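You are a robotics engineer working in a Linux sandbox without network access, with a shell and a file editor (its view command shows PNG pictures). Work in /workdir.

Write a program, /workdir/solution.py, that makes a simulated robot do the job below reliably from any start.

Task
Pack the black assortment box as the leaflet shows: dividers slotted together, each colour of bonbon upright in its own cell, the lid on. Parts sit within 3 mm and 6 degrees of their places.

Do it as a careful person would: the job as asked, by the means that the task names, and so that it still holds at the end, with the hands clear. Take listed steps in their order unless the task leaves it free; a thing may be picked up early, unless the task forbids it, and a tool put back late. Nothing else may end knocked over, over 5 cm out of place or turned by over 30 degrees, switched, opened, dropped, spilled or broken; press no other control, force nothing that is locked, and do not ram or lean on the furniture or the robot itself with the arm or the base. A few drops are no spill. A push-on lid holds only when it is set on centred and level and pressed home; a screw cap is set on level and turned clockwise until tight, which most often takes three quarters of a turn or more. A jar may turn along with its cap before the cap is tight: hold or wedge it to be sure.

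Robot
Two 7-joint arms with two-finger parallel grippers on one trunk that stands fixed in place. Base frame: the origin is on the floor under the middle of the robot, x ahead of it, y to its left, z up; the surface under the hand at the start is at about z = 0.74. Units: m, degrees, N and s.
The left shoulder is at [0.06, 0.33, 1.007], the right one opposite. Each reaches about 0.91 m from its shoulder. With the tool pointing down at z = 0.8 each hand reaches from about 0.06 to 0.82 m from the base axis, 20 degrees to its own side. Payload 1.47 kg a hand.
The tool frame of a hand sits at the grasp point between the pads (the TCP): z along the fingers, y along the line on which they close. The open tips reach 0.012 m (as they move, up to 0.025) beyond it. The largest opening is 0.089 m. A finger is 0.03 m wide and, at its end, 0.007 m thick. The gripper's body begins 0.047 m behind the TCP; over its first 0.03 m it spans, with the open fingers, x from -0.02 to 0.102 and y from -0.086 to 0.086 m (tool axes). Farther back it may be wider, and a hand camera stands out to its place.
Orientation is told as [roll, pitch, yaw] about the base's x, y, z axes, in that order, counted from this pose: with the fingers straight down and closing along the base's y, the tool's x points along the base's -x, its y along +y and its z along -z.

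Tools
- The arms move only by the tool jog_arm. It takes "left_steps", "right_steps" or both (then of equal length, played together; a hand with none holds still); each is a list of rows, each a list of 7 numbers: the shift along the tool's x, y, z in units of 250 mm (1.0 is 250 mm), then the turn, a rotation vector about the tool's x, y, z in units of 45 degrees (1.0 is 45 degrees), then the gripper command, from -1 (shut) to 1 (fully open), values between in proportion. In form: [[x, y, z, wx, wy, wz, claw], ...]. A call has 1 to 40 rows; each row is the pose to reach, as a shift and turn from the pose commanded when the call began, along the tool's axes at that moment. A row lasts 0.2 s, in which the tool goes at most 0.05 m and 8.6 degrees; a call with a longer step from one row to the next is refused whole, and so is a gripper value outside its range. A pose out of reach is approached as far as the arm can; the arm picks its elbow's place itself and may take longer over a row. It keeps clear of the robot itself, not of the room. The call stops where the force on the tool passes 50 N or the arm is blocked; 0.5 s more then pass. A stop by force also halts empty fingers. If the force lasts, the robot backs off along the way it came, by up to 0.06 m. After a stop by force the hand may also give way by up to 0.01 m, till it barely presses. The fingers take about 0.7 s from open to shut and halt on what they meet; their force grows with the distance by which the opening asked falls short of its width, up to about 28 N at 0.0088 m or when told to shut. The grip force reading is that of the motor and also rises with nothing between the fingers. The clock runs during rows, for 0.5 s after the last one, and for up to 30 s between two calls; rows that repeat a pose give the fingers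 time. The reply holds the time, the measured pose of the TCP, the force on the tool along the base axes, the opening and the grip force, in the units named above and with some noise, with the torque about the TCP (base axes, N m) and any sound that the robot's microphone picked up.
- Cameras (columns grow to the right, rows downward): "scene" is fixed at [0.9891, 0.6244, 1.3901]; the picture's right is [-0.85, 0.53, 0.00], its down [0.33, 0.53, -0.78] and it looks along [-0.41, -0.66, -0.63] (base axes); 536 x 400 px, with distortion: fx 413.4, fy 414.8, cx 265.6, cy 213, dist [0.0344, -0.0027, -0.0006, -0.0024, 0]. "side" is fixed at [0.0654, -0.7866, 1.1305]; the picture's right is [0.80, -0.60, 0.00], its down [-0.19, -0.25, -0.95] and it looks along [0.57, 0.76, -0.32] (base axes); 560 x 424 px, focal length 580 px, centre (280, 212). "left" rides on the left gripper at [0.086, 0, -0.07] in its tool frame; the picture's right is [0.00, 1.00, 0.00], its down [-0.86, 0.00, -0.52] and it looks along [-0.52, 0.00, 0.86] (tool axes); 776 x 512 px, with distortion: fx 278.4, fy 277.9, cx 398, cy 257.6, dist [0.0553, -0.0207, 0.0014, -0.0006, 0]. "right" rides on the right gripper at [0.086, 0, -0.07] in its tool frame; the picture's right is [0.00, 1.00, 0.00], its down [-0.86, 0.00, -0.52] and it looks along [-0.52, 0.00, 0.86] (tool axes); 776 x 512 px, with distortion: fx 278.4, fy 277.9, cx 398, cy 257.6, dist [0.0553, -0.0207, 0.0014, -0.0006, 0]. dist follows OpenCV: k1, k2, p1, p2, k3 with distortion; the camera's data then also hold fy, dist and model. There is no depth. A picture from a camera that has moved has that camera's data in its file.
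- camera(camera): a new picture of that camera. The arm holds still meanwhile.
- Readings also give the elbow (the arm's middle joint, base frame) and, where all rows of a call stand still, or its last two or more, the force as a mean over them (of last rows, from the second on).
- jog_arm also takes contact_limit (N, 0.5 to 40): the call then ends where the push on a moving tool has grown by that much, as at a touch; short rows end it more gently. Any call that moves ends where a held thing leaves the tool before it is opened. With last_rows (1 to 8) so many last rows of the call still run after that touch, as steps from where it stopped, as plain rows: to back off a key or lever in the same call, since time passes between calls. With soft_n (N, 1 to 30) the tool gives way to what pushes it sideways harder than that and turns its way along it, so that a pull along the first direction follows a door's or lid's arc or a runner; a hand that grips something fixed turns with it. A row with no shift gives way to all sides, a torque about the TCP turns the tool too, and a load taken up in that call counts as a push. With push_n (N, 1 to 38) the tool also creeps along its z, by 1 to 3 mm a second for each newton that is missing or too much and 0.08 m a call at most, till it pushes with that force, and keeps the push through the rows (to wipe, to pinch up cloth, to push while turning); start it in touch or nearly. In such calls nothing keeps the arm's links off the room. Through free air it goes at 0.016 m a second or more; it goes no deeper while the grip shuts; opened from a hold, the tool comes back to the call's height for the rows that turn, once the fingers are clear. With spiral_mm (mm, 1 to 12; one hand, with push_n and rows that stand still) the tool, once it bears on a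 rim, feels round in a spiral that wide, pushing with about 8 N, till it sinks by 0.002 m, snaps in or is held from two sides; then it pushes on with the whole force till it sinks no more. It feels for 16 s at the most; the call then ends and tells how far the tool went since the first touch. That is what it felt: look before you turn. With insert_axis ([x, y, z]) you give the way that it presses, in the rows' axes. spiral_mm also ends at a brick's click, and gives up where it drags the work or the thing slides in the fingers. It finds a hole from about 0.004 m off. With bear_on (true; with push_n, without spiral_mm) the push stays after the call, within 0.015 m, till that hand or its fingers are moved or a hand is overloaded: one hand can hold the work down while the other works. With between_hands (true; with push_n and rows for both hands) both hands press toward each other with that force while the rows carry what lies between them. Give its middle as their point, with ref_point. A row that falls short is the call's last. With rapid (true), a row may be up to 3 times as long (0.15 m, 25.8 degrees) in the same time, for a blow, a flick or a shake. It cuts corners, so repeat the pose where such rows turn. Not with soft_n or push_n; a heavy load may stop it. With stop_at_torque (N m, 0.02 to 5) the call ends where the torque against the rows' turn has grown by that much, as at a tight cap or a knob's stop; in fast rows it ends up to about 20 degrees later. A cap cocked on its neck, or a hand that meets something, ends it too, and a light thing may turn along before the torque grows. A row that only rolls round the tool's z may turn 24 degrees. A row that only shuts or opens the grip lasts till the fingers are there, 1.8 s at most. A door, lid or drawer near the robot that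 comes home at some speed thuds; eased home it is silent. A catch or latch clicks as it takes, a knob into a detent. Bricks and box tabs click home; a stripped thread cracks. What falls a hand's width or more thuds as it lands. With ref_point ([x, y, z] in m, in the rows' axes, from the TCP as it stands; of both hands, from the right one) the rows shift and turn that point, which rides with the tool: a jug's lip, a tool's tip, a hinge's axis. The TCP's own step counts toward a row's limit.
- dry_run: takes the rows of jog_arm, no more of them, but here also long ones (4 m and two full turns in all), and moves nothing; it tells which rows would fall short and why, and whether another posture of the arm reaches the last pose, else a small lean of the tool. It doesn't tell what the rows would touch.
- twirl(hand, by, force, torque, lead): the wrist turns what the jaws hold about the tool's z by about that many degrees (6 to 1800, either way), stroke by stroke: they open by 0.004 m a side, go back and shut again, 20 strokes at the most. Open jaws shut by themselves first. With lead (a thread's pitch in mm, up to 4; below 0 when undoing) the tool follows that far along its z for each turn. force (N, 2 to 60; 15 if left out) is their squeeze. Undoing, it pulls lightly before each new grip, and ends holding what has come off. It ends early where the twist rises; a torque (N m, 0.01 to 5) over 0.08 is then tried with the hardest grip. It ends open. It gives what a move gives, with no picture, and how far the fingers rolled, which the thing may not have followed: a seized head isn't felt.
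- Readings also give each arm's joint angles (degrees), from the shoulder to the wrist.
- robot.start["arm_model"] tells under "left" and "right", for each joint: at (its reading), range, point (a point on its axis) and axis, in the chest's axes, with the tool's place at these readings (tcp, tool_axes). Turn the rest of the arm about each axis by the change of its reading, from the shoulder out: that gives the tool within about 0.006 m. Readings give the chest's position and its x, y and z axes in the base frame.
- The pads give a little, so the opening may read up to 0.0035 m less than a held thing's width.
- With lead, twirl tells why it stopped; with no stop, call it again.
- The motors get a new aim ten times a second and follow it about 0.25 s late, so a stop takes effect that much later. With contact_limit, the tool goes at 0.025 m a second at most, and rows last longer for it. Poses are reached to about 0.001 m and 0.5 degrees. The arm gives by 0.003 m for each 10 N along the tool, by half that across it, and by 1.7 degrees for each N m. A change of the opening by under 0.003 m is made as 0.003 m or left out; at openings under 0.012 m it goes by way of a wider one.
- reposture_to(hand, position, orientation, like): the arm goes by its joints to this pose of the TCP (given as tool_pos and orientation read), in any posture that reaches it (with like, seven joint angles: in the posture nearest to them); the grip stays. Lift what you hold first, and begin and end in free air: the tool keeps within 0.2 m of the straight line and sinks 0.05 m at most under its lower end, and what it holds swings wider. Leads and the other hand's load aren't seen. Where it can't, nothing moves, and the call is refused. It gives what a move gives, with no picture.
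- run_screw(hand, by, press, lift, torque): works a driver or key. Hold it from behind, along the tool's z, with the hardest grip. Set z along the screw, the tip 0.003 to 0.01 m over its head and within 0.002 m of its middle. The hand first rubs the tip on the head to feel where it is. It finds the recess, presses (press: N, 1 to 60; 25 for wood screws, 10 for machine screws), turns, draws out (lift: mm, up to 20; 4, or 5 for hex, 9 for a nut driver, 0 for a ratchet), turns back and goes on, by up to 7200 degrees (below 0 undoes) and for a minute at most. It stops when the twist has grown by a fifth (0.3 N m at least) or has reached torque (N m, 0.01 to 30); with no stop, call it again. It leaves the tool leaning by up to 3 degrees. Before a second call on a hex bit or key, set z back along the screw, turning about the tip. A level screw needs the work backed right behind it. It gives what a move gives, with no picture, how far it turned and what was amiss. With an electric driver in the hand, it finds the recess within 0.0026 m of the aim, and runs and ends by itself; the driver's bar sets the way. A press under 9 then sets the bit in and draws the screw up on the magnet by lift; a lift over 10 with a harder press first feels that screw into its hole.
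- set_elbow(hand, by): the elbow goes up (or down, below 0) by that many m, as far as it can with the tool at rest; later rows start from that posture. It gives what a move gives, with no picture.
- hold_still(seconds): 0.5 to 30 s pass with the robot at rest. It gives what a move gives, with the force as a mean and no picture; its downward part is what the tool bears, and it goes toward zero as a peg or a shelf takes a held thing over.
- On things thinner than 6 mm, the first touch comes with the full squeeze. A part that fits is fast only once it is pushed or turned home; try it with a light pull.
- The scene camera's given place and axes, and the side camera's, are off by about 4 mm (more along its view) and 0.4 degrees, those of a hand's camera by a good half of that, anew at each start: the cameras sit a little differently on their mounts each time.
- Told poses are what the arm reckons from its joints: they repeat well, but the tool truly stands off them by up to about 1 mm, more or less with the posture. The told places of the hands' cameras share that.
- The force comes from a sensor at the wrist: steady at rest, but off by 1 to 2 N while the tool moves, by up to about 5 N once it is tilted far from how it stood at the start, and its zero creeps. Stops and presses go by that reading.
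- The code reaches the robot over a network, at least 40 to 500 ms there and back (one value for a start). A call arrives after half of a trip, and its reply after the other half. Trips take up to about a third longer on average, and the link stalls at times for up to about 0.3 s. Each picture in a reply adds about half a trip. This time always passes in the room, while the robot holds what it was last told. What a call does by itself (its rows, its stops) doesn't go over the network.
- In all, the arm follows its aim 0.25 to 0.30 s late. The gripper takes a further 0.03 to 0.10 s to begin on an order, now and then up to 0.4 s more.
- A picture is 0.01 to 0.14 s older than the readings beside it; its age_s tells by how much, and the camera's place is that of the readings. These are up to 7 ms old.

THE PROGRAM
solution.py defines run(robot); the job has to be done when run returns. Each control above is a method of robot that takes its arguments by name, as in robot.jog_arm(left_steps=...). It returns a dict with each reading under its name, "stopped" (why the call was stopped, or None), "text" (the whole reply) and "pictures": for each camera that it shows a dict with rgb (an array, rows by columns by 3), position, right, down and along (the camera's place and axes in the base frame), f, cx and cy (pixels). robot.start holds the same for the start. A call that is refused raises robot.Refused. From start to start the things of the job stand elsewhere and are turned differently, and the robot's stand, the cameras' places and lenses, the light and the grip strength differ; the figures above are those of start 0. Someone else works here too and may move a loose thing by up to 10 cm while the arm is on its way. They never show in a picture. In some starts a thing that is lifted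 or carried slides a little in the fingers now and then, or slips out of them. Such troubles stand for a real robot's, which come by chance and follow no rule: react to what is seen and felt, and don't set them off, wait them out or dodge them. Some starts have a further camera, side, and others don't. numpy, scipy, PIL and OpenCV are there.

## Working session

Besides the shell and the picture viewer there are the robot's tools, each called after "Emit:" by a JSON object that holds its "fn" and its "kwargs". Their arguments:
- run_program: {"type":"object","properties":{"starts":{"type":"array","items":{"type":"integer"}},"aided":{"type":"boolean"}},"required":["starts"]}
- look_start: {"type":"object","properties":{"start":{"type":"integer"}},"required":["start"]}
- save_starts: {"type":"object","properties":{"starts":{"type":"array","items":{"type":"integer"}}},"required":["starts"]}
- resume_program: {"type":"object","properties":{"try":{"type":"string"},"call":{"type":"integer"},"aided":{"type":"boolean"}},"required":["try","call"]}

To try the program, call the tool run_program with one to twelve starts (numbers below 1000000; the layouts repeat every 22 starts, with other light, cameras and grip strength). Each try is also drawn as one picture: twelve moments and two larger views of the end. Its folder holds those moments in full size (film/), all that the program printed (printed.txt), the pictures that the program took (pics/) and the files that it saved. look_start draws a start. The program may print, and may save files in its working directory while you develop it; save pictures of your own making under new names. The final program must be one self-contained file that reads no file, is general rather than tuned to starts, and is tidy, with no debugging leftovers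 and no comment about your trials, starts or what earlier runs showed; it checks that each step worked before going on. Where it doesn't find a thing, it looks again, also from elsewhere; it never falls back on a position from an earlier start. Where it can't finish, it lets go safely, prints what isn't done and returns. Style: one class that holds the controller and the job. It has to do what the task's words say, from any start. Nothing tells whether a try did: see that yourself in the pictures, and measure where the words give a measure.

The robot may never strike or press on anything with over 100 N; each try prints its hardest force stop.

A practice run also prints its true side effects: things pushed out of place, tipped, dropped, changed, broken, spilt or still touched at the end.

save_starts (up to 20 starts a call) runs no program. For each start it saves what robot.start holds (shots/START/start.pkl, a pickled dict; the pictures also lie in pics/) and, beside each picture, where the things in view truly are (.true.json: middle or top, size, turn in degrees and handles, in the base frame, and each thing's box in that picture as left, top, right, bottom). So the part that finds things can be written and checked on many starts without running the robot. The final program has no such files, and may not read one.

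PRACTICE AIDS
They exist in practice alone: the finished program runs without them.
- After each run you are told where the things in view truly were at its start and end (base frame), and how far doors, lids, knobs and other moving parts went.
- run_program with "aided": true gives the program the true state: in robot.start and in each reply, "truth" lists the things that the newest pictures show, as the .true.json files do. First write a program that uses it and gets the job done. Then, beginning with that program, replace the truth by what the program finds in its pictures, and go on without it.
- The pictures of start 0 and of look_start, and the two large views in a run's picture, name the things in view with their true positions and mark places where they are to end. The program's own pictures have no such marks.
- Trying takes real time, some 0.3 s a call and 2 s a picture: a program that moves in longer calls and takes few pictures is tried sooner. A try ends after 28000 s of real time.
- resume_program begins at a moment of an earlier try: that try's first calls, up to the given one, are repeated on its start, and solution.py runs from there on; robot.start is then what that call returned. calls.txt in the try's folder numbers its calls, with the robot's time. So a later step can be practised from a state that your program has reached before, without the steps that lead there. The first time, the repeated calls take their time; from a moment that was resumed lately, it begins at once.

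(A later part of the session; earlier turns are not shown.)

```bash
cd /workdir && cat src/vision.py
```

```text
"""Packs the black assortment box: the dividers, a bonbon in each cell, then the lid.

Lengths are in metres and angles in degrees. A pose is a 4 x 4 matrix. The frame of the box, a
divider or the lid lies in the middle of its foot with x along its length; that of a bonbon lies
in the middle of its dome. Things are found with the hand cameras: roughly by their colour, then
exactly by fitting the edges of their shape to the pictures.
"""
from contextlib import suppress
from itertools import product
from types import SimpleNamespace as Record

import cv2
import numpy as np
from numpy.linalg import inv, norm
from scipy.spatial.transform import Rotation

# The table and the things of the job.
TABLE = 0.74
AREA, MAP_CELL = np.array([(0.26, -0.75), (1.10, 0.60)]), 0.004
BOX_INSIDE, BOX_OUTSIDE, BOX_FLANGE = (0.0619, 0.041), (0.0648, 0.0437), 0.0489
FLOOR, RIM, PITCH = 0.0062, 0.022, 0.042
DIVIDERS = {'long divider': 0.123, 'short divider': 0.081}
THICK, HIGH, BEVEL = 0.0024, 0.022, 0.0007
HOLDER_FLOOR, HOLDER_DEPTH, SLAB = 0.004, 0.008, 0.008
DOME, DARK_CORE, DOME_HEIGHT, CUP_TOP = 0.014, 0.0134, 0.012, -0.0013
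LID_TOP, BOW_TOP, LID_SEAT = 0.0338, 0.0496, 0.006

# Half the length, half the width and the height of each thing with corners.
BLOCKS = {'box': (*BOX_OUTSIDE, RIM), 'lid': (0.069, 0.048, LID_TOP),
          **{name: (length / 2, THICK / 2, HIGH) for name, length in DIVIDERS.items()}}

# Tones are log red/green, log green/blue and log brightness, each relative to the wood.
GREY, CELL_FLOOR = np.array([-0.11, -0.19]), (-0.07, -0.06, -0.2)
FLAVOURS = {'cherry': (0.80, -0.12, -0.35), 'lime': (-0.32, 0.57, -0.28),
            'lemon': (0.00, 0.85, -0.1), 'coconut': (-0.10, -0.16, 0.2),
            'apricot': (0.38, 0.51, -0.12), 'espresso': (0.12, -0.08, -0.8),
            'rose': (0.25, -0.33, -0.05), 'blueberry': (0.15, -0.75, -0.15)}

# What grows across an edge, going outward, as weights of red, green and blue.
FROM_DARK, FROM_GOLD, FROM_RED, ANY = (0.5, 0.4, 0.1), (-0.5, -0.4, 0.9), (-0.9, 0.6, 0.3), (0, 0, 0)

X, Y, Z = np.eye(3)
OPEN = 0.0887


def changed(record, **changes):
    return Record(**{**vars(record), **changes})


# Geometry

def frame(place=(0, 0, 0), axes=np.eye(3)):
    pose = np.eye(4)
    pose[:3, :3], pose[:3, 3] = axes, place
    return pose


def turn(axis, angle):
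    return frame(axes=Rotation.from_rotvec(np.radians(angle) * axis).as_matrix())


def apply(pose, points):
    return np.asarray(points) @ pose[:3, :3].T + pose[:3, 3]


def unit(vectors):
    return vectors / (norm(vectors, axis=-1, keepdims=True) + 1e-12)


def wrap(angle):
    return (angle + 180) % 360 - 180


def bearing(vector):
    return np.degrees(np.arctan2(vector[1], vector[0]))


def lean(pose):
    """The angle between a thing's z axis and the vertical."""
    return np.degrees(np.arccos(np.clip(pose[2, 2], -1, 1)))


def lean_alike(a, b):
    return a[:3, 2] @ b[:3, 2] > 0.88


def apart(a, b):
    return norm(a[:3, 3] - b[:3, 3])


def tip_depth(gap):
    """How far the finger tips reach beyond the TCP at this opening."""
    return np.sqrt(0.05 ** 2 - (gap / 2 - 0.0105) ** 2) - 0.0249


CAMERA = frame((0.086, 0, -0.07), np.array([(0, 1, 0), (-0.8559, 0, -0.5172), (-0.5172, 0, 0.8559)]).T)


# Pictures

def told_camera(picture):
    axes = np.array([picture['right'], picture['down'], picture['along']]).T
    return frame(picture['position'], Rotation.from_matrix(axes).as_matrix())


def make_view(picture, tool, mount, gap):
    """A hand camera's picture with its lens, its place, its tones and the part clear of the fingers."""
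    view = Record(focal=np.array([picture['f'], picture.get('fy', picture['f'])]),
                  centre=np.array([picture['cx'], picture['cy']]),
                  dist=np.array(picture.get('dist', np.zeros(5)), float),
                  image=cv2.GaussianBlur(picture['rgb'].astype(np.float32), (0, 0), 0.6),
                  tool=tool, camera=mount, gap=gap)
    view.clear = np.zeros(view.image.shape[:2], np.uint8)
    view.clear[3:int(view.centre[1] + 0.7 * view.focal[1]), 3:-3] = 1
    tip, half = tip_depth(gap), gap / 2
    sections = [[(0.0155, half, 0.0075, tip), (0.017, half, 0.008, tip - 0.02)],
                [(0.017, half, 0.012, tip - 0.018), (0.017, half, 0.018, tip - 0.04)],
                [(0.014, half, 0.02, tip - 0.038), (0.018, 0.004, 0.052, -0.056)]]
    for side, section in product((-1, 1), sections):
        corners = [(s * x, side * (y + t * width), z) for x, y, width, z in section for s in (-1, 1) for t in (0, 1)]
        cv2.fillConvexPoly(view.clear, cv2.convexHull(project(view, corners).round().astype(np.int32)), 0)
    view.camera = tool @ mount
    logs = np.log(view.image + 4) - wood_colour(view)
    view.tone = np.dstack([-np.diff(logs), logs.max(2)]).astype(np.float32)
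    return view


def wood_colour(view):
    """The log colour of the table top: the commonest hue near that of wood."""
    pixels = view.image[::4, ::4][view.clear[::4, ::4] > 0]
    logs = np.log(pixels[pixels[:, 1] >= min(50, np.median(pixels[:, 1]))] + 4)
    hues, hue = -np.diff(logs), np.array([0.17, 0.28])
    for radius in (0.22, 0.12, 0.07, 0.05):
        distance = norm(hues - hue, axis=1)
        near = distance <= max(radius, distance.min())
        hue = np.median(hues[near], 0)
    return np.median(logs[near], 0)


def project(view, points):
    local = (np.asarray(points) - view.camera[:3, 3]) @ view.camera[:3, :3]
    x, y = (local[..., k] / np.maximum(local[..., 2], 1e-3) for k in (0, 1))
    k1, k2, p1, p2, k3 = view.dist
    r = np.minimum(x * x + y * y, 3.0)
    gain = 1 + r * (k1 + r * (k2 + r * k3))
    bent = np.stack([x * gain + 2 * p1 * x * y + p2 * (r + 2 * x * x),
                     y * gain + 2 * p2 * x * y + p1 * (r + 2 * y * y)], -1)
    return np.clip(bent * view.focal + view.centre, -5000, 5000)


def on_level(view, pixels, height):
    """Where the rays through these pixels meet the level plane at this height."""
    lens = np.array([(view.focal[0], 0, view.centre[0]), (0, view.focal[1], view.centre[1]), (0, 0, 1)])
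    flat = cv2.undistortPoints(np.array(pixels, float).reshape(-1, 1, 2), lens, view.dist).reshape(-1, 2)
    rays = np.c_[flat, np.ones(len(flat))] @ view.camera[:3, :3].T
    return view.camera[:3, 3] + rays * (view.camera[2, 3] - height) / np.maximum(-rays[:, 2:], 0.05)


def sample(image, pixels):
    """The image at these pixels, 0 outside it."""
    flat = pixels.reshape(-1, 1, 2).astype(np.float32)
    parts = [cv2.remap(image, flat[k:k + 30000], None, cv2.INTER_LINEAR) for k in range(0, len(flat), 30000)]
    return np.concatenate(parts or [image[:0, 0, None]]).reshape(pixels.shape[:-1] + image.shape[2:])


def patches(view, mask, height):
    """The patches of a mask that are wholly in sight, as rectangles on the level plane at this height."""
    bridge = 1 + 2 * int(np.ceil(0.004 * view.focal[0] / (view.camera[2, 3] - height)))
    mask = cv2.morphologyEx(mask.astype(np.uint8), cv2.MORPH_CLOSE, np.ones((bridge, bridge), np.uint8)) & view.clear
    inside = cv2.erode(view.clear, np.ones((3, 3), np.uint8))
    for contour in cv2.findContours(mask, cv2.RETR_LIST, cv2.CHAIN_APPROX_NONE)[0]:
        if len(contour) < 40 or not inside[contour[:, 0, 1], contour[:, 0, 0]].all():
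            continue
        outline = on_level(view, contour[:, 0], height)[:, :2]
        middle, sides, yaw = cv2.minAreaRect(outline.astype(np.float32))
        if ((AREA[0] < middle) & (middle < AREA[1])).all():
            yield Record(length=max(sides), width=min(sides),
                         pose=frame((*middle, TABLE)) @ turn(Z, yaw + 90 * (sides[1] > sides[0])))


def table_grid(step):
    x, y = np.meshgrid(*(np.arange(low, high, step) for low, high in AREA.T), indexing='ij')
    return np.dstack([x, y, np.full_like(x, TABLE)])


# Shapes. Each gives the edges seen from an eye as rows of point, tangent, outward and colour change.

def edges_at(points, tangents, outward, change):
    return np.stack(np.broadcast_arrays(points, tangents, outward, change), 1)


def edge(start, end, outward, change, count):
    start, run = np.array(start, float), np.subtract(end, start)
    return edges_at(start + np.outer((np.arange(count) + 0.5) / count, run), unit(run), outward, change)


def finger_edges(gap):
    """The fingers in the frame in which the camera is meant to sit."""
    tip, parts = tip_depth(gap), []
    for side in (-1, 1):
        def at(x, y, z):
            return x / 1000, side * (gap / 2 + y / 1000), tip + z / 1000
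        parts += [edge(at(-14.43, 0.07, -8), at(-14.43, 0.07, -26), -side * Y, FROM_DARK, 14),
                  edge(at(8, 0.19, -0.49), at(-8, 0.19, -0.49), -side * Y, FROM_DARK, 14),
                  edge(at(16.09, 6.92, -6), at(16.09, 6.92, -15), side * Y, FROM_DARK, 8),
                  edge(at(8.04, 13.9, -19), at(8.04, 13.9, -31), side * Y, FROM_DARK, 10),
                  edge(at(13.74, 2.8, 0.67), at(13.74, 5.2, 0.67), Z, FROM_DARK, 8)]
    edges = np.concatenate(parts)
    edges[:, 0] -= CAMERA[:3, 3]
    edges[:, :3] = edges[:, :3] @ CAMERA[:3, :3]
    return edges


def box_edges(eye):
    parts = []
    for k, side in product((0, 1), (-1, 1)):
        out, along = side * (X, Y)[k], (Y, X)[k]
        foot = (0.071, BOX_FLANGE)[k]
        steps = [(BOX_OUTSIDE[k], 0.0201), (foot, 0.006), (foot, 0.0)]
        reach, height = max(steps, key=lambda step: (step[0] - eye @ out) / (eye[2] - step[1]))
        if k == 1 or reach < foot:
            middle = out * reach + Z * height
            parts.append(edge(middle - 0.036 * along, middle + 0.036 * along, out, FROM_DARK, 24))
        middle = out * BOX_INSIDE[k] + Z * (RIM if eye @ out > BOX_INSIDE[k] else FLOOR)
        for low, high in ([(-34, -9), (9, 34)], [(-54, -30), (-12, 12), (30, 54)])[k]:
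            parts.append(edge(middle + along * low / 1000, middle + along * high / 1000, -out, FROM_DARK, 10))
    return np.concatenate(parts)


def block_edges(eye, low, high, change, counts):
    """The outline of an upright block between two corners."""
    middle, half = np.add(low, high) / 2, np.subtract(high, low) / 2
    parts = []
    for k, s, t in product(range(3), (-1, 1), (-1, 1)):
        along, a, b = np.roll(np.eye(3), -k, 0) * [[1], [s], [t]]
        centre = middle + (a + b) * half
        if counts[k] and ((eye - centre) @ a > 0) != ((eye - centre) @ b > 0):
            parts.append(edge(centre - 0.9 * along * half, centre + 0.9 * along * half, a + b, change, counts[k]))
    return np.concatenate(parts)


def divider_edges(eye, length, hidden):
    """A divider's outline with its bevelled foot; where the foot is hidden, also the ends of its bright top."""
    corner = np.array((length / 2, THICK / 2, HIGH))
    edges = block_edges(eye, corner * (-1, -1, hidden / HIGH), corner, FROM_GOLD, (24, 4, 8 * (hidden < HIGH)))
    edges[:, 0, 0] *= np.interp(edges[:, 0, 2], (0, 0.001), (1 - 2 * BEVEL / length, 1))
    return np.r_[edges, block_edges(eye, corner * (-1, -1, 1), corner, FROM_GOLD, (0, 6, 0))] if hidden else edges


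def lid_edges(eye):
    """The ribbon and the bow: the rest of the lid is clear."""
    parts = []
    for end, side in product((-1, 1), (-1, 1)):
        parts.append(edge((end * 0.036, side * 0.0039, LID_TOP), (end * 0.064, side * 0.0039, LID_TOP),
                          side * Y, FROM_RED, 10))
        if side * eye[1] < 0.008:
            parts.append(edge((end * 0.014, side * 0.0077, BOW_TOP), (end * 0.02, side * 0.0077, BOW_TOP),
                              side * Y, FROM_RED, 4))
        if side > 0 and end * eye[0] < 0.06:
            parts.append(edge((end * 0.0692, -0.003, LID_TOP), (end * 0.0692, 0.003, LID_TOP), end * X, FROM_RED, 10))
    return np.concatenate(parts)


def bonbon_edges(eye, flavour, in_cell):
    """The dome's outline, the foot of its paper cup and, where the dome is the lighter, the cup's rim."""
    sight, around, dark = unit(eye), np.radians(np.arange(0, 360, 10))[:, None], flavour == 'espresso'
    across = unit(np.cross(sight, Z + 1e-3 * X))
    out = np.cos(around) * across + np.sin(around) * np.cross(across, sight)
    share = DOME / norm(eye)
    size = DARK_CORE if dark and in_cell else DOME
    points = size * (share * sight + np.sqrt(1 - share ** 2) * out)
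    parts = [edges_at(points, np.cross(sight, out), out, FROM_DARK if dark else ANY)[points[:, 2] > CUP_TOP + 0.001]]
    out = np.cos(around) * X + np.sin(around) * Y
    for radius, height, way in [(0.0132, -DOME_HEIGHT, -Z), (0.0139, CUP_TOP, Z)][:2 - dark]:
        points = radius * out + height * Z
        facing = (unit(eye - points) * out).sum(1) * (-1 if way[2] < 0 and eye[2] < height else 1)
        parts.append(edges_at(points, np.cross(Z, out), way, FROM_DARK)[facing > 0.12])
    if abs(sight[2]) < 0.8:
        parts += [edge(side * 0.0134 * across - 0.011 * Z, side * 0.0143 * across - 0.002 * Z,
                       side * across, FROM_DARK, 3) for side in (-1, 1)]
    return np.concatenate(parts)


# Fitting

def edge_offsets(view, pixels, normals, change, reach):
    """How far along each normal the strongest edge of the right kind lies, and whether there is one."""
    steps = np.arange(-reach - 1.5, reach + 1.6, 0.5)
    profile = sample(view.image, pixels[:, None] + steps[:, None] * normals[:, None])
    slope = (profile[:, 4:] + profile[:, 3:-1] - profile[:, 1:-3] - profile[:, :-4]) / 2
    slope = np.where(change.any(1)[:, None], (slope * change[:, None]).sum(2), norm(slope, axis=2) / 1.4)
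    best = slope[:, 1:-1].argmax(1) + 1
    before, peak, after = (slope[np.arange(len(best)), best + k] for k in (-1, 0, 1))
    offsets = steps[best + 2] + 0.25 * (before - after) / np.minimum(before - 2 * peak + after, -1e-6)
    found = (peak > 8) & (peak >= before) & (peak >= after)
    return np.where(found, offsets, 0), found


def fit(shape, pose, views, slack, reaches=(6, 4, 2, 2)):
    """Moves a pose until the edges of its shape lie on those in the pictures.

    slack holds the expected error of the pose along (mm) and about (degrees) its own axes. The
    result also tells how many edge points were confirmed, their share of those in sight, and the
    doubt that is left about the place along each axis.
    """
    stiffness = np.diag(1 / np.r_[np.array(slack[:3]) / 1000, np.radians(slack[3:])].clip(1e-6) ** 2)
    moved = np.zeros(6)
    for reach in reaches:
        rows = []
        for view in views:
            local = changed(view, camera=inv(pose) @ view.camera)
            edges = shape(local.camera[:3, 3])
            edges = edges[sample(view.clear, project(local, edges[:, 0])) > 0]
            pixels = project(local, edges[:, 0])
            flow = (project(local, edges[:, :1] + 1e-5 * np.eye(3)) - pixels[:, None]) / 1e-5
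            tangents, outward = (np.einsum('nk,nkj->nj', edges[:, k], flow) for k in (1, 2))
            normals = unit(tangents[:, ::-1] * (-1, 1))
            normals *= np.sign((normals * outward).sum(1, keepdims=True))
< truncated lines 319-358 >
...idden=0.0):
    """Fits the shape that goes with a thing's name; hidden is how deep the thing stands in a slot or cell."""
    def shape(eye):
        if name in DIVIDERS:
            return divider_edges(eye, DIVIDERS[name], hidden)
        if name in FLAVOURS:
            return bonbon_edges(eye, name, hidden > 0)
        return box_edges(eye) if name == 'box' else lid_edges(eye)
    return Record(name=name, hidden=hidden, **vars(fit(shape, pose, views, slack, reaches)))


def refine(thing, views, reaches=(4, 3, 2, 2)):
    """Fits a thing anew, leaving it as free to lean as the place where it stands allows."""
    if thing.name in FLAVOURS:
        slack = (3, 3, 3, *[6 * (lean(thing.pose) > 1)] * 2, 0)
    else:
        slack = (3, 3, 0.8, 0, 0, 3) if thing.hidden else (3, 3, 3, 2, 2, 3)
    return fit_thing(thing.name, thing.pose, views, slack, reaches, thing.hidden)


def find_boxes(view):
    guesses = [p.pose for p in patches(view, view.tone[..., 2] < -0.7, TABLE + RIM / 2)
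               if 0.115 < p.length < 0.19 and 0.075 < p.width < 0.15]
    return good((fit_thing('box', pose, [view], (8, 8, 1, 0, 0, 5), (8, 5, 3, 2)) for pose in guesses), 0.6, 80)


def guess_lids(view, lift):
    """Poses of a lid, this high over the table, under each red patch that is as long as its ribbon."""
    red = (view.tone[..., 0] > 0.3) & (view.tone[..., 0] - view.tone[..., 1] > 0.55)
    return [patch.pose @ frame(lift * Z) for patch in patches(view, red, TABLE + LID_TOP + lift)
            if 0.11 < patch.length < 0.18 and patch.width < 0.06]


def find_lids(view):
    fits = [fit_thing('lid', pose, [view], (6, 6, 4, 1, 2, 8), (8, 5, 3, 2)) for pose in guess_lids(view, 0)]
    return good(fits, 0.65, 30)


def find_fallen_lid(views):
    """The lid where it may lie aslant on the box or on something else; it takes two views."""
    ribbon = frame(LID_TOP * Z)
    guesses = [pose @ ribbon @ frame(aside * Y) @ turn(Y, tilt) @ inv(ribbon)
               for view in views for lift in (0.005, 0.018, 0.031) for pose in guess_lids(view, lift)
               for aside, tilt in product((-0.009, 0, 0.009), (-12, 0, 12))]
    return good((fit_thing('lid', pose, views, (5, 5, 5, 8, 6, 6), (8, 5, 3, 2, 2)) for pose in guesses), 0.65, 45)[:1]


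def is_gold(tone):
    return (tone[..., 1] > 0.25) & (abs(tone[..., 0]) < 0.25)


def find_dividers(view):
    """The dividers that stand in the holder."""
    fits = []
    for patch in patches(view, is_gold(view.tone), TABLE + 0.019):
        if 0.07 < patch.length < 0.15 and patch.width < 0.025:
            name = 'long divider' if patch.length > 0.11 else 'short divider'
            pose = patch.pose @ frame(HOLDER_FLOOR * Z)
            fits.append(fit_thing(name, pose, [view], (4, 3, 1, 0, 0, 3), hidden=HOLDER_DEPTH))
    return good(fits, 0.6, 25)


def gold_image(view, known):
    """1 where a view shows gold, -1 where it doesn't, 0 on the fingers and on known dividers."""
    gold = np.float32(2 * is_gold(view.tone) - 1) * view.clear
    for thing in known:
        length, width, height = np.add(BLOCKS[thing.name], 0.0015)
        corners = apply(thing.pose, list(product((-length, length), (-width, width), (0, height))))
        cv2.fillConvexPoly(gold, cv2.convexHull(project(view, corners).round().astype(np.int32)), 0)
    return cv2.GaussianBlur(gold, (0, 0), 0.8)


def sift_poses(name, places, views, golds):
    """The poses near these places in which a divider covers the most gold, bred from random ones."""
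    random = np.random.default_rng(0)
    face = np.array(list(product(np.linspace(-0.48, 0.48, 13) * DIVIDERS[name], [0], (-0.009, 0, 0.009))))
    trials = np.c_[random.choice(places, 6000), random.uniform((0, -20, 0), (180, 20, 180), (6000, 3))]
    for spread in (1.0, 0.7, 0.5, 0.35, 0.25, 0.15, 0.1):
        axes = Rotation.from_euler('xyz', trials[:, 3:], degrees=True).as_matrix()
        points = trials[:, None, :3] + face @ axes.transpose(0, 2, 1)
        score = sum(sample(gold, project(view, points)).mean(1)
                    * (0.12 + abs((unit(trials[:, :3] - view.camera[:3, 3]) * axes[..., 1]).sum(1)))
                    for view, gold in zip(views, golds))
        best = np.argsort(-score)[:80]
        poses = [frame(trials[k, :3], axes[k]) @ frame(-HIGH / 2 * Z) for k in best[:40:8]]
        trials = np.tile(trials[best], (30, 1))
        trials[80:] += spread * random.normal(0, (0.005, 0.005, 0.004, 14, 5, 5), trials[80:].shape)
    return poses


def find_fallen(name, views, known, allowed):
    """The divider that lies or stands anyhow and isn't one of the known ones; it takes two views."""
    golds, grid = [gold_image(view, known) for view in views], table_grid(0.002)
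    layers = grid + np.arange(0.001, 0.04, 0.004)[:, None, None, None] * Z
    golden = sum(sample(gold, project(view, layers)) for view, gold in zip(views, golds)) > 1.2
    spots = cv2.dilate(np.uint8(golden.any(0) & allowed(grid)), np.ones((4, 4), np.uint8))
    count, labels, boxes, _ = cv2.connectedComponentsWithStats(spots)
    poses = [pose for k in range(1, count) if 0.002 * np.hypot(*boxes[k, 2:4]) > 0.06
             for pose in sift_poses(name, layers[golden & (labels == k)], views, golds)]
    fits = [fit_thing(name, pose, views, (4, 4, 4, 10, 4, 4), (8, 5, 3, 2, 2)) for pose in poses]
    return [right_way_up(found, views) for found in good(fits, 0.6, 50) if found.doubt[0] < 0.001][:1]


def right_way_up(divider, views):
    """A divider's fit, turned over if its slots show at the other edge, and levelled if it lies nearly flat."""
    long = divider.name == 'long divider'
    depths = np.arange(3, 8) / 1000
    slots = list(product((-PITCH / 2, PITCH / 2), [0], HIGH - depths) if long else product([0], [0], depths))
    across = np.array(slots)[:, None] + np.outer(np.linspace(-0.003, 0.003, 9), X)

    def closed(pose):
        gold = [sample(view.tone, project(view, apply(pose, across)))[..., 1] for view in views]
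        return np.mean(np.min(gold, 2) - np.max(gold, 2)) - 0.08 * pose[2, 2]

    def rolled(angle):
        return divider.pose @ frame(HIGH / 2 * Z) @ turn(X, angle) @ frame(-HIGH / 2 * Z)

    roll = (bearing(divider.pose[2, 1:3]) + 90) % 180 - 90
    roll = roll if abs(roll) < 15 else 0.0
    return changed(divider, pose=min(rolled(roll), rolled(roll + 180), key=closed))


def facing_axes(view, places):
    """For each place, two axes square to the line of sight and the direction to the camera."""
    sight = unit(view.camera[:3, 3] - places)
    across = unit(np.cross(Y, sight))
    return np.stack([across, np.cross(sight, across), sight], -2)


def tones_round(view, places, offsets):
    """The tones at these offsets, square to the line of sight, from each place."""
    return sample(view.tone, project(view, places[:, None] + offsets @ facing_axes(view, places)[:, :2]))


def likeness(tones, flavour):
    """From 0 to 1: how well tones suit a flavour's dome, in glare or in shade."""
    hue, known = tones[..., :2] - GREY, FLAVOURS[flavour][:2] - GREY
    strength = (hue @ known / (known @ known)).clip(0.58, 1.3)
    shade = (abs(tones[..., 2] - FLAVOURS[flavour][2]) - 0.3).clip(0)
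    return (1.4 - np.hypot(norm(hue - strength[..., None] * known, axis=-1), 0.5 * shade) / 0.14).clip(0, 1)


RING = np.array([turn(Z, angle)[:2, 0] for angle in range(0, 360, 30)])
STANCES = [np.eye(4)] + [turn(Z, yaw) @ turn(Y, tilt) for tilt in (26, 56, 88) for yaw in range(0, 360, 24)]
UPTURNED = [turn(Y, 180)] + [turn(Z, yaw) @ turn(Y, tilt) for tilt in (120, 150) for yaw in range(0, 360, 45)]


def match_bonbon(view, place):
    """The flavour and pose of a bonbon near a place that best explain the tones there."""
    cell, half, search = 0.0014, 14, 6
    steps = cell * np.arange(-half - search, half + search + 1)
    offsets = np.dstack(np.meshgrid(steps, steps, indexing='ij'))
    tones = tones_round(view, place[None], offsets.reshape(-1, 2)).reshape(offsets.shape[:2] + (3,))
    dark = np.interp(-tones[..., 2], (0.2, 0.6, 1.4), (0, 0.5, 1))
    layers = np.float32([likeness(tones, flavour) for flavour in FLAVOURS] + [dark])
    windows = np.lib.stride_tricks.sliding_window_view(layers, (2 * half + 1,) * 2, (1, 2))
    windows = windows.reshape(len(FLAVOURS) + 1, (2 * search + 1) ** 2, -1)

    axes = facing_axes(view, place)
    ups = np.array([axes @ stance[:3, 2] for stance in STANCES])
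    flat = offsets[search:-search, search:-search].reshape(-1, 2)
    slant, way = norm(ups[:, :2], axis=1), unit(ups[:, :2] + 1e-9)
    along, across = flat @ way.T, flat @ (way[:, ::-1] * (-1, 1)).T
    bulge = abs(ups[:, 2]) * np.sqrt((0.0137 ** 2 - across ** 2).clip(0))
    height = np.sqrt((DOME ** 2 - (flat ** 2).sum(1, keepdims=True)).clip(0))
    dome = (height > 0) & (along * slant + height * ups[:, 2] > CUP_TOP)
    cup = (abs(across) < 0.0137) & (along > -DOME_HEIGHT * slant - bulge) & (along < CUP_TOP * slant + bulge) & ~dome
    in_dome, in_cup = windows[:-1] @ np.float32(dome), windows[-1] @ np.float32(cup)
    score = in_dome + in_cup - 0.4 * (dome | cup).sum(0)
    score[..., 0] += 12
    flavour, shift, stance = np.unravel_index(score.argmax(), score.shape)
    shift_xy = cell * (np.array(divmod(shift, 2 * search + 1)) - search)
    return Record(flavour=list(FLAVOURS)[flavour], pose=frame(place + shift_xy @ axes[:2]) @ STANCES[stance],
                  dome=(in_dome[flavour, shift, stance] + 1) / (dome[:, stance].sum() + 2),
                  cup=(in_cup[shift, stance] + 20) / (cup[:, stance].sum() + 20))


def find_bonbons(view, allowed, height=0.016):
    """The bonbons in sight at the places that allowed accepts, the clearest first, all taken as upright."""
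    grid = table_grid(0.003) + height * Z
    pixels = project(view, grid)
    likely = (sample(view.clear, pixels) > 0) & (norm(sample(view.tone, pixels), axis=2) > 0.17) & allowed(grid)
    inner, outer = (tones_round(view, grid[likely], radius * RING) for radius in (0.0095, 0.0185))
    score = np.zeros(likely.shape, np.float32)
    score[likely] = (norm(outer - inner, axis=2) / 0.35).clip(0, 1).mean(1)
    score = cv2.blur(score, (2, 2))
    peaks = (score > 0.45) & (score == cv2.dilate(score, np.ones((9, 9), np.uint8)))
    fits = []
    for place in grid[peaks][np.argsort(-score[peaks])][:40]:
        match = match_bonbon(view, place)
        if match.dome > 0.6 and match.cup > 0.45:
            tilt = 8 * (lean(match.pose) > 1)
            fits.append(fit_thing(match.flavour, match.pose, [view], (3, 3, 4, tilt, tilt, 0), (4, 3, 2, 2)))
    fits = [changed(found, pose=frame(found.pose[:3, 3])) for found in good(fits, 0.6, 16)]
    return [f for k, f in enumerate(fits) if all(apart(f.pose, other.pose) > 0.022 for other in fits[:k])]


def shifted(bonbon, seen):
    """A new fit of a bonbon, turned as the bonbon was thought to be."""
    return changed(seen, pose=frame(seen.pose[:3, 3], bonbon.pose[:3, :3]))


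def has_its_colour(bonbon, view):
    return likeness(tones_round(view, bonbon.pose[None, :3, 3], 0.007 * RING), bonbon.name).mean() > 0.3


def cup_for_dome(bonbon, view):
    """The share of a bonbon that is as brown as its cup where its dome should show."""
    place, up = bonbon.pose[:3, 3], bonbon.pose[:3, 2]
    dome = np.c_[0.008 * RING, np.full(len(RING), 0.0115)] @ facing_axes(view, place) @ up > 0.002
    tones = tones_round(view, place[None], 0.008 * RING)
    return np.mean(dome & (tones[..., 2] < -0.7) & (likeness(tones, 'espresso') > likeness(tones, bonbon.name) + 0.2))


def best_stance(bonbon, views):
    """A bonbon fitted anew: as it was thought to stand, unless another stance suits the views much better."""
    def merit(found):
        return found.share - lean(found.pose) / 1000 - 0.4 * np.mean([cup_for_dome(found, view) for view in views])

    best = refine(bonbon, views)
    if merit(best) < 0.8 - lean(best.pose) / 1000:
        place = frame(best.pose[:3, 3])
        others = [fit_thing(bonbon.name, place @ stance, views, (3, 3, 3, tilt, tilt, 0), (7, 4, 3, 2, 2))
                  for stance in STANCES[:1] + STANCES[1::2] + UPTURNED for tilt in [10 * (lean(stance) > 1)]]
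        best = max([best] + others, key=lambda found: merit(found) + 0.07 * (found is best))
    for level in (TABLE + DOME_HEIGHT, TABLE + SLAB + DOME_HEIGHT):
        if lean(best.pose) < 8 and abs(best.pose[2, 3] - level) < 0.0035:
            best = fit_thing(best.name, frame((*best.pose[:2, 3], level)), views, (3, 3, 0.3, 0, 0, 0), (4, 3, 2, 2))
    return best


def offset_in_cell(name, seat, view):
    """How far a bonbon stands from the middle of its cell; None if it isn't seen upright there."""
    bright = changed(view, image=2 * view.image)
    fits = [fit_thing(name, seat @ frame((x, y, 0)), [bright], (3, 3, 0.3, 0, 0, 0), hidden=HIGH)
            for x, y in product((-0.004, 0, 0.004), repeat=2)]
    return next(((found.pose - seat)[:3, 3] * (1, 1, 0)
                 for found in good(fits, 0.6, 22)[:1] if has_its_colour(found, view)), None)


def find_filled(seats, view):
    """The one of these cells whose pale floor is covered, or None."""
    tones = tones_round(view, np.array(seats)[:, :3, 3], 0.006 * RING)
    unlike = norm((tones - CELL_FLOOR) * (1, 1, 0.5), axis=2).mean(1)
    return seats[unlike.argmax()] if unlike.max() > 0.19 else None


def bare_table(views):
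    """The cells of the table's map in which one of the views shows wood."""
    grid = table_grid(MAP_CELL)
    bare = np.zeros(grid.shape[:2], bool)
    for view in views:
        pixels = project(view, grid)
        tone = sample(view.tone, pixels)
        wood = (sample(view.clear, pixels) > 0) & (norm(tone[..., :2], axis=2) < 0.11) & (tone[..., 2] > -0.7)
        _, labels, sizes, _ = cv2.connectedComponentsWithStats(
            cv2.morphologyEx(np.uint8(wood), cv2.MORPH_OPEN, np.ones((3, 3), np.uint8)), connectivity=4)
        bare |= (labels > 0) & (sizes[labels, cv2.CC_STAT_AREA] * MAP_CELL ** 2 > 0.008)
    return bare


def distance_map(taken):
    return cv2.distanceTransform(np.uint8(~taken), cv2.DIST_L2, 5).clip(0, 1000) * MAP_CELL


def read_map(distances, points):
    cells = ((points[..., :2] - AREA[0]) / MAP_CELL).round().astype(int).clip(0, np.array(distances.shape) - 1)
    return distances[cells[..., 0], cells[..., 1]]


def within(pose, half, points):
    """Which points lie over a rectangle of these half sides about a pose."""
    return (abs(apply(inv(pose), points)[..., :2]) < half).all(-1)


def distance_to(thing, points):
    """Roughly how far points are from a thing's surface; the box counts with its walls alone."""
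    local = apply(inv(thing.pose), points)
    if thing.name in FLAVOURS:
        return norm(local, axis=1) - DOME
    length, width, height = BLOCKS[thing.name]
    level = (abs(local[:, :2]) - (length, width)).max(1)
    if thing.name == 'box':
        level = np.maximum(level, -0.003 - level)
    return np.maximum(level, abs(local[:, 2] - height / 2) - height / 2)
```

```bash
cd /workdir && sed -n 1,430p src/control.py
```

```text
# The leaflet: each part with its seat in the frame of the box, whose x runs to the right and y to the back.

CELLS = {name: frame((column * PITCH, row * PITCH, FLOOR + DOME_HEIGHT))
         for row, names in [(0.5, ('cherry', 'lime', 'lemon')), (-0.5, ('coconut', 'apricot', 'espresso'))]
         for column, name in zip((-1, 0, 1), names)}
STEPS = [('long divider', frame(FLOOR * Z)),
         *(('short divider', frame((side * PITCH / 2, 0, FLOOR)) @ turn(Z, 90)) for side in (-1, 1)),
         *CELLS.items(),
         ('lid', frame(LID_SEAT * Z))]


# The robot

HANDS = {'left': 1, 'right': -1}
SHOULDERS = {hand: np.array((0.06, 0.33 * side, 1.007)) for hand, side in HANDS.items()}
DOWN = turn(Y, 180)
ARM, WRIST_BACK, WRIST_SIDE = 0.6488, 0.247, 0.076
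EASY_JOINTS = [35, -20, -35, 125, -15, 70, 0]
TRAVEL_HEIGHT = TABLE + 0.064
HOVER = 0.05
HOPELESS = 40

# Rounds of places from which both hands look over the table: forward, sideways, height, yaw and tilt.
ROUNDS = [[(0.50, 0.26, 0.98, 0, 0), (0.54, 0.24, 0.98, 0, 26), (0.65, 0.33, 1.01, 0, 26)],
          [(0.42, 0.16, 0.95, 0, 10), (0.52, 0.14, 0.95, 0, 20), (0.60, 0.20, 0.97, 0, 26)],
          [(0.42, 0.42, 0.95, 0, 10), (0.52, 0.45, 0.95, 0, 20), (0.62, 0.42, 0.97, 0, 26)]]

BODY_POINTS = np.array([(x, s * y, z) for s in (-1, 0, 1) for x, y, z in [
    (-0.02, 0.07, -0.05), (0.02, 0.07, -0.05), (0.06, 0.03, -0.047), (0.102, 0.03, -0.047), (0.11, 0.03, -0.1),
    (-0.04, 0.04, -0.09), (-0.065, 0.04, -0.13), (0.05, 0.05, -0.15), (-0.05, 0.05, -0.22), (0.05, 0.05, -0.22)]])


def finger_points(gap):
    """Points on the outside of the fingers, in the tool frame."""
    sections = [(0.012, 0, 0), (0.012, 0.007, 0), (0.0155, 0, 0.004), (0.0155, 0.007, 0.004),
                (0.016, 0.014, 0.02), (0.02, 0.028, 0.045)]
    return np.array([(s * x, t * (gap / 2 + y), tip_depth(gap) - z)
                     for x, y, z in sections for s in (-1, 0, 1) for t in (-1, 1)])


def pointing(place, yaw, tilt=0.0):
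    """A tool pose: fingers down, turned by yaw, then tilted so that the camera's side rises."""
    return frame(place) @ turn(Z, yaw) @ turn(Y, tilt) @ DOWN


def raised(pose, by):
    return frame(by * Z) @ pose


def with_tips_at(tool, gap, height):
    """A tool pose, raised or lowered until the fingers' lowest point is at this height."""
    return raised(tool, height - apply(tool, finger_points(gap))[:, 2].min())


def posture(hand, tool):
    """The reach that is left at a tool pose, the wrist's twist there and the bearing of the arm."""
    arm = tool[:3, 3] - WRIST_BACK * tool[:3, 2] - SHOULDERS[hand]
    x, y, z = arm @ tool[:3, :3]
    return Record(spare=ARM - np.hypot(z, np.hypot(x, y) - WRIST_SIDE), twist=bearing((x, y)), bearing=bearing(arm))


def nearer_hand(place):
    return 'left' if place[1] > -0.02 else 'right'


def shortfall(value, wanted):
    """0 where a value is as large as wanted, 1 where it is zero, and steeply more below that."""
    return max(0.0, 1 - value / wanted) ** 2 + 100 * max(0.0, -value / wanted)


# Grips. Each has the tool's pose in the thing's frame, the openings to come with and to ask for, and
# the width that is then held. A thing held in a makeshift grip can't go into the box just so.

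def grip_at(tips, wide, tight, width, cost, hands=tuple(HANDS), makeshift=False):
    return Record(pose=tips @ frame(-tip_depth(width) * Z), wide=wide, tight=tight, width=width,
                  cost=cost, hands=hands, makeshift=makeshift)


def lid_grips():
    """The bow, across its width or else from end to end."""
    return [grip_at(pointing((0, 0, LID_TOP + 0.003 + lift), yaw, tilt), wide, 0.0, width, cost + tilt / 30)
            for yaws, wide, width, cost in [((0, 180), 0.042, 0.018, 0), ((90, 270), 0.075, 0.052, 0.5)]
            for yaw in yaws for tilt in range(0, 45, 4) for lift in [0.012 * np.sin(np.radians(tilt))]]


def face_grips(name):
    """A divider's upper half; a short one beside its middle, where the long one will cross it."""
    offsets = (-0.0195, 0.0195) if name == 'short divider' else (0.0,)
    return [grip_at(pointing((x, 0, HIGH - 0.011 + 0.008 * np.sin(np.radians(abs(tilt)))), yaw, tilt),
                    0.02, 0.0, THICK, abs(tilt) / 30 + 0.5 * (x * (90 - yaw) < 0))
            for x in offsets for yaw in (0, 180) for tilt in (-12, -6, 0, 6, 12, 18)]


def edge_grips(divider):
    """A lying divider, lightly by its long edges: near an end for handing it over, or else just to move it."""
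    down = -np.sign(divider.pose[2, 1]) * Y
    costs = {0.018: 0, 0.03: 0, 0: 1} if divider.name == 'short divider' else {0.037: 0, 0.05: 0, 0.018: 1, 0: 1}
    middle = THICK / 2 * down + HIGH / 2 * Z
    return [grip_at(frame(middle + way * x * X, np.c_[np.cross(side * Z, down), side * Z, down]),
                    0.028, 0.019, HIGH, cost, (hand,), True)
            for hand, side in HANDS.items() for x, cost in costs.items() for way in (-1, 1)]


def bonbon_grips(bonbon):
    """Gently round the middle; a toppled one from as far as may be to its top, so that the wrist can right it.

    The steep tilts reach farther, and serve to move an upright one to a better spot.
    """
    def round_middle(tool, cost, makeshift):
        return grip_at(tool @ frame(0.003 * Z), 0.044, 0.025, 2 * DOME, cost, makeshift=makeshift)

    if lean(bonbon.pose) < 38:
        return [round_middle(pointing((0, 0, 0), yaw, tilt) @ frame(0.005 * far * X), abs(tilt) / 30 + 8 * far, far)
                for yaw in range(0, 360, 15) for tilt in (-16, -8, 0, 8, 16, 24, 34, 44) for far in [tilt > 24]]
    place, top = bonbon.pose[:3, 3], bearing(bonbon.pose[:, 2])
    return [round_middle(inv(bonbon.pose) @ pointing(place, top + yaw, tilt), np.sqrt(abs(tilt - best) / 6), True)
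            for yaw, best in [(0, 50), (180, -20)] for tilt in range(-20, 51, 7)]


def grips_for(thing):
    if thing.name in DIVIDERS:
        return face_grips(thing.name) if lean(thing.pose) < 42 else edge_grips(thing)
    return lid_grips() if thing.name == 'lid' else bonbon_grips(thing)


class Packer:
    """Drives the robot through the leaflet's steps."""

    def __init__(self, robot):
        self.robot = robot
        self.readings, self.tool = {}, {}
        self.read(robot.start)
        self.aim = dict(self.tool)
        self.gap = dict.fromkeys(HANDS, OPEN)
        self.mount = dict.fromkeys(HANDS, CAMERA)
        self.told = {hand: inv(self.tool[hand]) @ told_camera(robot.start['pictures'][hand]) for hand in HANDS}
        self.box = self.to_tall = self.to_low = None
        self.sightings, self.last_seen, self.bad_grips = [], {}, []
        self.loads, self.done = {}, []

    # Moving

    def read(self, reply):
        self.readings.update(reply)
        for hand in HANDS:
            axes = Rotation.from_euler('xyz', self.readings[hand + '_orientation'], degrees=True).as_matrix()
            self.tool[hand] = frame(self.readings[hand + '_tool_pos'], axes) @ DOWN

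    def path(self, hand, goal, step=0.045, start=None):
        """Poses on the straight way to a goal, turning the way that the wrist allows."""
        start = self.aim[hand] if start is None else start
        yaw = wrap(bearing(goal[:, 1]) - bearing(start[:, 1]))
        if abs(yaw) > 5 or apart(start, goal) > 0.15:
            now, then = posture(hand, start), posture(hand, goal)
            twist = HANDS[hand] * self.readings[hand + '_joint angles'][6]
            expected = then.twist - twist + wrap(then.bearing - now.bearing)
            yaw = expected + wrap(yaw - expected)
        rest = Rotation.from_matrix((inv(start) @ turn(Z, -yaw) @ goal)[:3, :3]).as_rotvec(degrees=True)
        count = int(max(apart(start, goal) / step, (abs(yaw) + norm(rest)) / 8)) + 1
        return [frame(start[:3, 3] + share * (goal - start)[:3, 3],
                      (turn(Z, share * yaw) @ start @ turn(unit(rest), share * norm(rest)))[:3, :3])
                for share in np.arange(1, count + 1) / count]

    def jog(self, paths, **options):
        """Plays a list of poses for each hand named; False if the arm was stopped or fell short.

        Rows count from the pose last commanded. That pose is kept in self.aim and drawn toward
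        the measured one, which averages out the joints' friction.
        """
        count, before = max(map(len, paths.values())), dict(self.aim)
        for first in range(0, count, 40):
            steps = {}
            for hand, poses in paths.items():
                part = (poses + poses[-1:] * count)[first:min(first + 40, count)]
                steps[hand + '_steps'] = [
                    [*map(float, move[:3, 3] / 0.25),
                     *map(float, Rotation.from_matrix(move[:3, :3]).as_rotvec(degrees=True) / 45),
                     float(2 * self.gap[hand] / OPEN - 1)] for move in inv(self.aim[hand]) @ part]
                self.aim[hand] = part[-1]
            self.read(self.robot.jog_arm(**steps, **options))
            if self.readings['stopped'] or any(apart(self.aim[hand], self.tool[hand]) > 0.02 for hand in paths):
                break
        arrived = not self.readings['stopped']
        for hand in paths:
            error = inv(self.aim[hand]) @ self.tool[hand]
            twist = Rotation.from_matrix(error[:3, :3]).as_rotvec(degrees=True)
            touching = norm(self.readings[hand + '_wrist_force']) > 2.5 and norm(error[:3, 3]) < 0.012
            if self.readings['stopped'] or (not touching and (norm(error[:3, 3]) > 0.003 or norm(twist) > 1.5)):
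                self.aim[hand], arrived = self.tool[hand], False
            elif not touching and apart(before[hand], self.aim[hand]) > 0.002:
                self.aim[hand] = self.aim[hand] @ frame(0.3 * error[:3, 3]) @ turn(twist, 0.3)
        return arrived

    def move(self, hand, goal, step=0.045, **options):
        return self.jog({hand: self.path(hand, goal, step)}, **options)

    def settle(self, hand, goal, tolerance):
        """Takes out what the joints' friction left of the way to a goal; False if the hand can't get there."""
        for _ in range(4):
            error = (goal - self.tool[hand])[:3, 3]
            if (abs(error) < tolerance).all() or self.readings['stopped']:
                break
            self.move(hand, frame(0.6 * error) @ self.aim[hand] if norm(error) < 0.0015 else goal, contact_limit=5)
        return apart(goal, self.tool[hand]) < 0.0025

    def set_gap(self, hand, gap):
        self.gap[hand] = gap
        self.jog({hand: [self.aim[hand]]})

    def glide(self, hand, goal):
        """Goes up, over everything on the table and round the leaflet, and down to a pose."""
        hanging = 0.0 if hand not in self.loads else 0.04 if self.loads[hand].name == 'lid' else 0.012

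        def above(pose):
            lowest = apply(pose, np.r_[finger_points(self.gap[hand]), BODY_POINTS])[:, 2].min()
            return raised(pose, max(0.0, TRAVEL_HEIGHT + hanging - lowest))

        def leeway(pose):
            return min(self.room(pose), posture(hand, pose).spare)

        start = self.aim[hand]
        if norm((goal - start)[:2, 3]) < 0.02 and goal[:3, 0] @ start[:3, 0] > 0.97:
            arrived = self.move(hand, goal, 0.02)
        else:
            poses = [above(pose) for pose in self.path(hand, above(goal), 0.04, above(start))]
            bow = np.sin(np.pi * np.arange(1, len(poses) + 1) / len(poses))
            for back in np.arange(0, 0.16, 0.02):
                detour = [frame(-back * share * X) @ pose for share, pose in zip(bow, poses)]
                if min(map(leeway, detour)) >= min(0.015, leeway(poses[0]), leeway(poses[-1])) - 0.002:
                    break
            way = self.path(hand, above(start), 0.016) + [above(start)] + detour + detour[-1:]
            way += self.path(hand, goal, 0.02, way[-1])
            arrived = self.jog({hand: [frame((a + (b - a) * k / count)[:3, 3], b[:3, :3])
                                       for a, b in zip([start] + way, way)
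                                       for count in [int(apart(a, b) / 0.047) + 1] for k in range(1, count + 1)]})
        nearly = not self.readings['stopped'] and apart(goal, self.tool[hand]) < 0.03
        return arrived or (nearly and self.move(hand, goal, 0.02))

    def travel(self, hand, goal):
        """Glides to a pose; where the arm falls short, it tries once more from an easy posture."""
        if self.glide(hand, goal):
            return True
        if self.readings['stopped']:
            return False
        self.rest(hand)
        return self.glide(hand, goal)

    def twist_of(self, hand):
        return abs(np.subtract(self.readings[hand + '_joint angles'], EASY_JOINTS))

    def unwind(self, hand, place):
        """Brings an arm that has got twisted, or has fallen short of a place, there in its easy posture."""
        if self.twist_of(hand).max() > 55 or norm(self.tool[hand][:3, 3] - place) > 0.03:
            if self.tool[hand][2, 3] < 0.9:
                self.move(hand, raised(self.tool[hand], 0.1))
            with suppress(self.robot.Refused):
                self.read(self.robot.reposture_to(hand=hand, position=list(place), orientation=[0, 0, 180],
                                                  like=EASY_JOINTS))
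            self.aim[hand] = self.tool[hand]

    def rest(self, hand):
        home = (0.38, 0.46 * HANDS[hand], 0.98)
        if apart(self.tool[hand], frame(home)) > 0.03:
            self.glide(hand, pointing(home, 180))
        self.unwind(hand, home)

    def park(self, but=None):
        """Rests the hands; one that is needed next only if its shoulder has got twisted."""
        for hand in HANDS:
            if hand != but or self.twist_of(hand)[:3].max() > 75:
                self.rest(hand)

    # Looking

    def look(self, hand):
        picture = self.robot.camera(camera=hand)['pictures'][hand]
        self.tool[hand] = told_camera(picture) @ inv(self.told[hand])
        return make_view(picture, self.tool[hand], self.mount[hand], self.readings[hand + '_finger_gap'])

    def look_down(self, hand, place, height):
        """A view from straight over a place on the table, with the hand held as is easiest."""
        def cost(tool):
            return self.strain(hand, tool) + abs(lean(tool) - 165) / 40 - 0.2 * tool[:3, 0] @ self.aim[hand][:3, 0]

        eye = np.array((*place[:2], TABLE + height))
        tools = [pointing((0, 0, 0), yaw, tilt) for yaw in range(0, 360, 30) for tilt in (5, 15, 25)]
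        self.park(but=hand)
        self.travel(hand, min((frame(eye - apply(tool, CAMERA[:3, 3])) @ tool for tool in tools), key=cost))
        return self.look(hand)

    def survey(self, stations):
        """The views of both hands from a round of places."""
        views = {hand: [] for hand in HANDS}
        for x, y, z, yaw, tilt in stations:
            self.jog({hand: self.path(hand, pointing((x, side * y, z), 180 + side * yaw, tilt))
                      for hand, side in HANDS.items()})
            for hand, side in HANDS.items():
                if tilt == 0:
                    self.unwind(hand, (x, side * y, z))
                views[hand].append(self.look(hand))
        return views

    def get_bearings(self):
        """Calibrates the hand cameras, finds the box and the parts, and maps what is in the way."""
        views = []
        first = {hand: make_view(self.robot.start['pictures'][hand], self.tool[hand], CAMERA, OPEN) for hand in HANDS}
        for stations in ROUNDS:
            for hand, seen in self.survey(stations).items():
                if stations is ROUNDS[0]:
                    seen.insert(0, first[hand])
                    self.mount[hand] = fit_mount(seen)
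                views += [changed(view, camera=view.tool @ self.mount[hand]) for view in seen]
            if self.find_box(views):
                break
        else:
            raise RuntimeError('the box was not found')

        grid, bare = table_grid(MAP_CELL), bare_table(views)
        big = ~bare & ~within(self.box, (0.11, 0.075), grid) & (grid[..., 0] > 0.55)
        self.to_tall = distance_map(big & (distance_map(distance_map(~big) > 0.075) < 0.105))
        for view in views:
            self.notice(view)
        for thing in self.obstacles():
            if thing.name in FLAVOURS:
                bare |= norm(grid[..., :2] - thing.pose[:2, 3], axis=2) < 0.028
        self.to_low = distance_map(~bare)

    def find_box(self, views):
        boxes = good((box for view in views for box in find_boxes(view)), 0, 0)
        if boxes:
            self.box = frame((*boxes[0].pose[:2, 3], TABLE)) @ turn(Z, bearing(boxes[0].pose[:, 0]) % 180 - 180)
        return bool(boxes)

    def refit_box(self, view):
        """The box as this hand sees it from where it stands, or else as it was last seen."""
        box = fit_thing('box', self.box, [view], (2.5, 2.5, 0.8, 0, 0, 0.8), (7, 4, 2, 2))
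        if box.share < 0.33 or box.count < 18:
            return Record(pose=self.box, seen=False)
        if box.count >= 100:
            self.box = frame((*box.pose[:2, 3], TABLE), box.pose[:3, :3])
        return Record(pose=box.pose, seen=True)

    def is_table(self, points):
        return read_map(self.to_tall, points) > 0

    def is_open_table(self, points):
        return self.is_table(points) & ~within(self.box, BOX_OUTSIDE, points)

    def notice(self, view):
        """Notes the loose things that a view shows, and returns them."""
        things = [thing for thing in find_dividers(view) + find_lids(view) + find_bonbons(view, self.is_open_table)
                  if self.is_open_table(thing.pose[:3, 3]) and not self.is_upturned(thing)]
        for thing in things:
            same = self.sightings_of(thing)
            thing.range = apart(view.camera, thing.pose)
            nearest = min([thing] + same, key=lambda seen: seen.range - 0.05 * (seen is thing))
            self.forget(*same)
            self.sightings.append(changed(nearest, votes=thing.share ** 3 + sum(old.votes for old in same)))
        return things

    def is_upturned(self, thing):
        """Whether what looks like the espresso is the brown cup of another bonbon that is known to lie there."""
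        return thing.name == 'espresso' and any(seen.name != thing.name and apart(seen.pose, thing.pose) < 0.012
                                                for seen in self.obstacles())

    def remember(self, thing):
        """Notes a thing that has been studied closely, so that no mere glance overrules it."""
        self.forget(*self.sightings_of(thing))
        self.sightings.append(changed(thing, range=0.0, votes=20.0))

    def sightings_of(self, thing):
        return [seen for seen in self.sightings if is_same(seen, thing)]

    def forget(self, *things):
        self.sightings = [seen for seen in self.sightings if all(seen is not thing for thing in things)]

    def obstacles(self):
        """The box, what is in it, and the loose things that were seen clearly."""
        packed = [Record(name=name, pose=self.box @ seat) for name, seat in [('box', frame())] + self.done]
        return packed + [seen for seen in self.sightings if seen.votes > 0.5]

    def search(self, name, place):
        """Looks from two sides for a thing that has fallen, or has been moved, near a place."""
        views = [self.look_down(nearer_hand(place), place + (shift, shift, 0), 0.23) for shift in (-0.035, 0.035)]
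        if not self.refit_box(views[1]).seen:
            self.find_box(views)
        self.go_through(name, views)

    def go_through(self, name, views):
        """Notes what views of one hand show, and a thing of this name that a fall has made hard to know."""
        known = self.obstacles()
        for view in views:
            self.notice(view)
        if name in DIVIDERS:
            dividers = [thing for thing in known if thing.name in DIVIDERS]
            for divider in find_fallen(name, views, dividers, self.is_table):
                heights = [seen.pose[2, 3] - divider.pose[2, 3] for seen in self.sightings_of(divider) if seen.hidden]
                if lean(divider.pose) > 10 or not any(abs(height) < 0.003 for height in heights):
                    self.remember(divider)
        elif name == 'lid':
            for lid in find_fallen_lid(views):
                self.remember(lid)
        else:
            # On its head any bonbon shows only its brown cup, and passes for a further espresso.
            for seen in self.obstacles():
                if seen.name == 'espresso' != name and all(apart(seen.pose, old.pose) > 0.02 for old in known):
                    seen.name, seen.votes = name, 0.7

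    def search_box(self, name):
        """Looks for a bonbon that has fallen on the dividers or into a cell; from a cell it is lifted out."""
        for shift in (0, -0.003, 0.003, 0, -0.005, 0.005, -0.002, 0.002):
            view = self.look_down(nearer_hand(self.box[:3, 3]), self.box[:3, 3], 0.2)
            box, height = self.refit_box(view).pose, FLOOR + HIGH + DOME_HEIGHT
            for bonbon in find_bonbons(view, lambda points: within(box, BOX_OUTSIDE, points), height):
                in_cell = any(within(box @ seat, 0.011, bonbon.pose[:3, 3]) for seat in CELLS.values())
                if bonbon.name == name and (bonbon.pose[2, 3] > TABLE + height - 0.009 or not in_cell):
                    place = on_level(view, project(view, bonbon.pose[:3, 3]), TABLE + height)[0]
                    self.remember(changed(bonbon, pose=frame(place)))
            seat = find_filled([box @ CELLS[other] for other in CELLS if other not in dict(self.done)], view)
            if seat is not None and not self.surest(name, 0.6):
                self.lift_out(name, seat[:3, 3], shift)
            if seat is None or self.surest(name, 0.6):
                return

    def surest(self, name, votes):
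        return max((seen for seen in self.sightings if seen.name == name and seen.votes > votes),
                   key=lambda seen: seen.votes, default=None)
```

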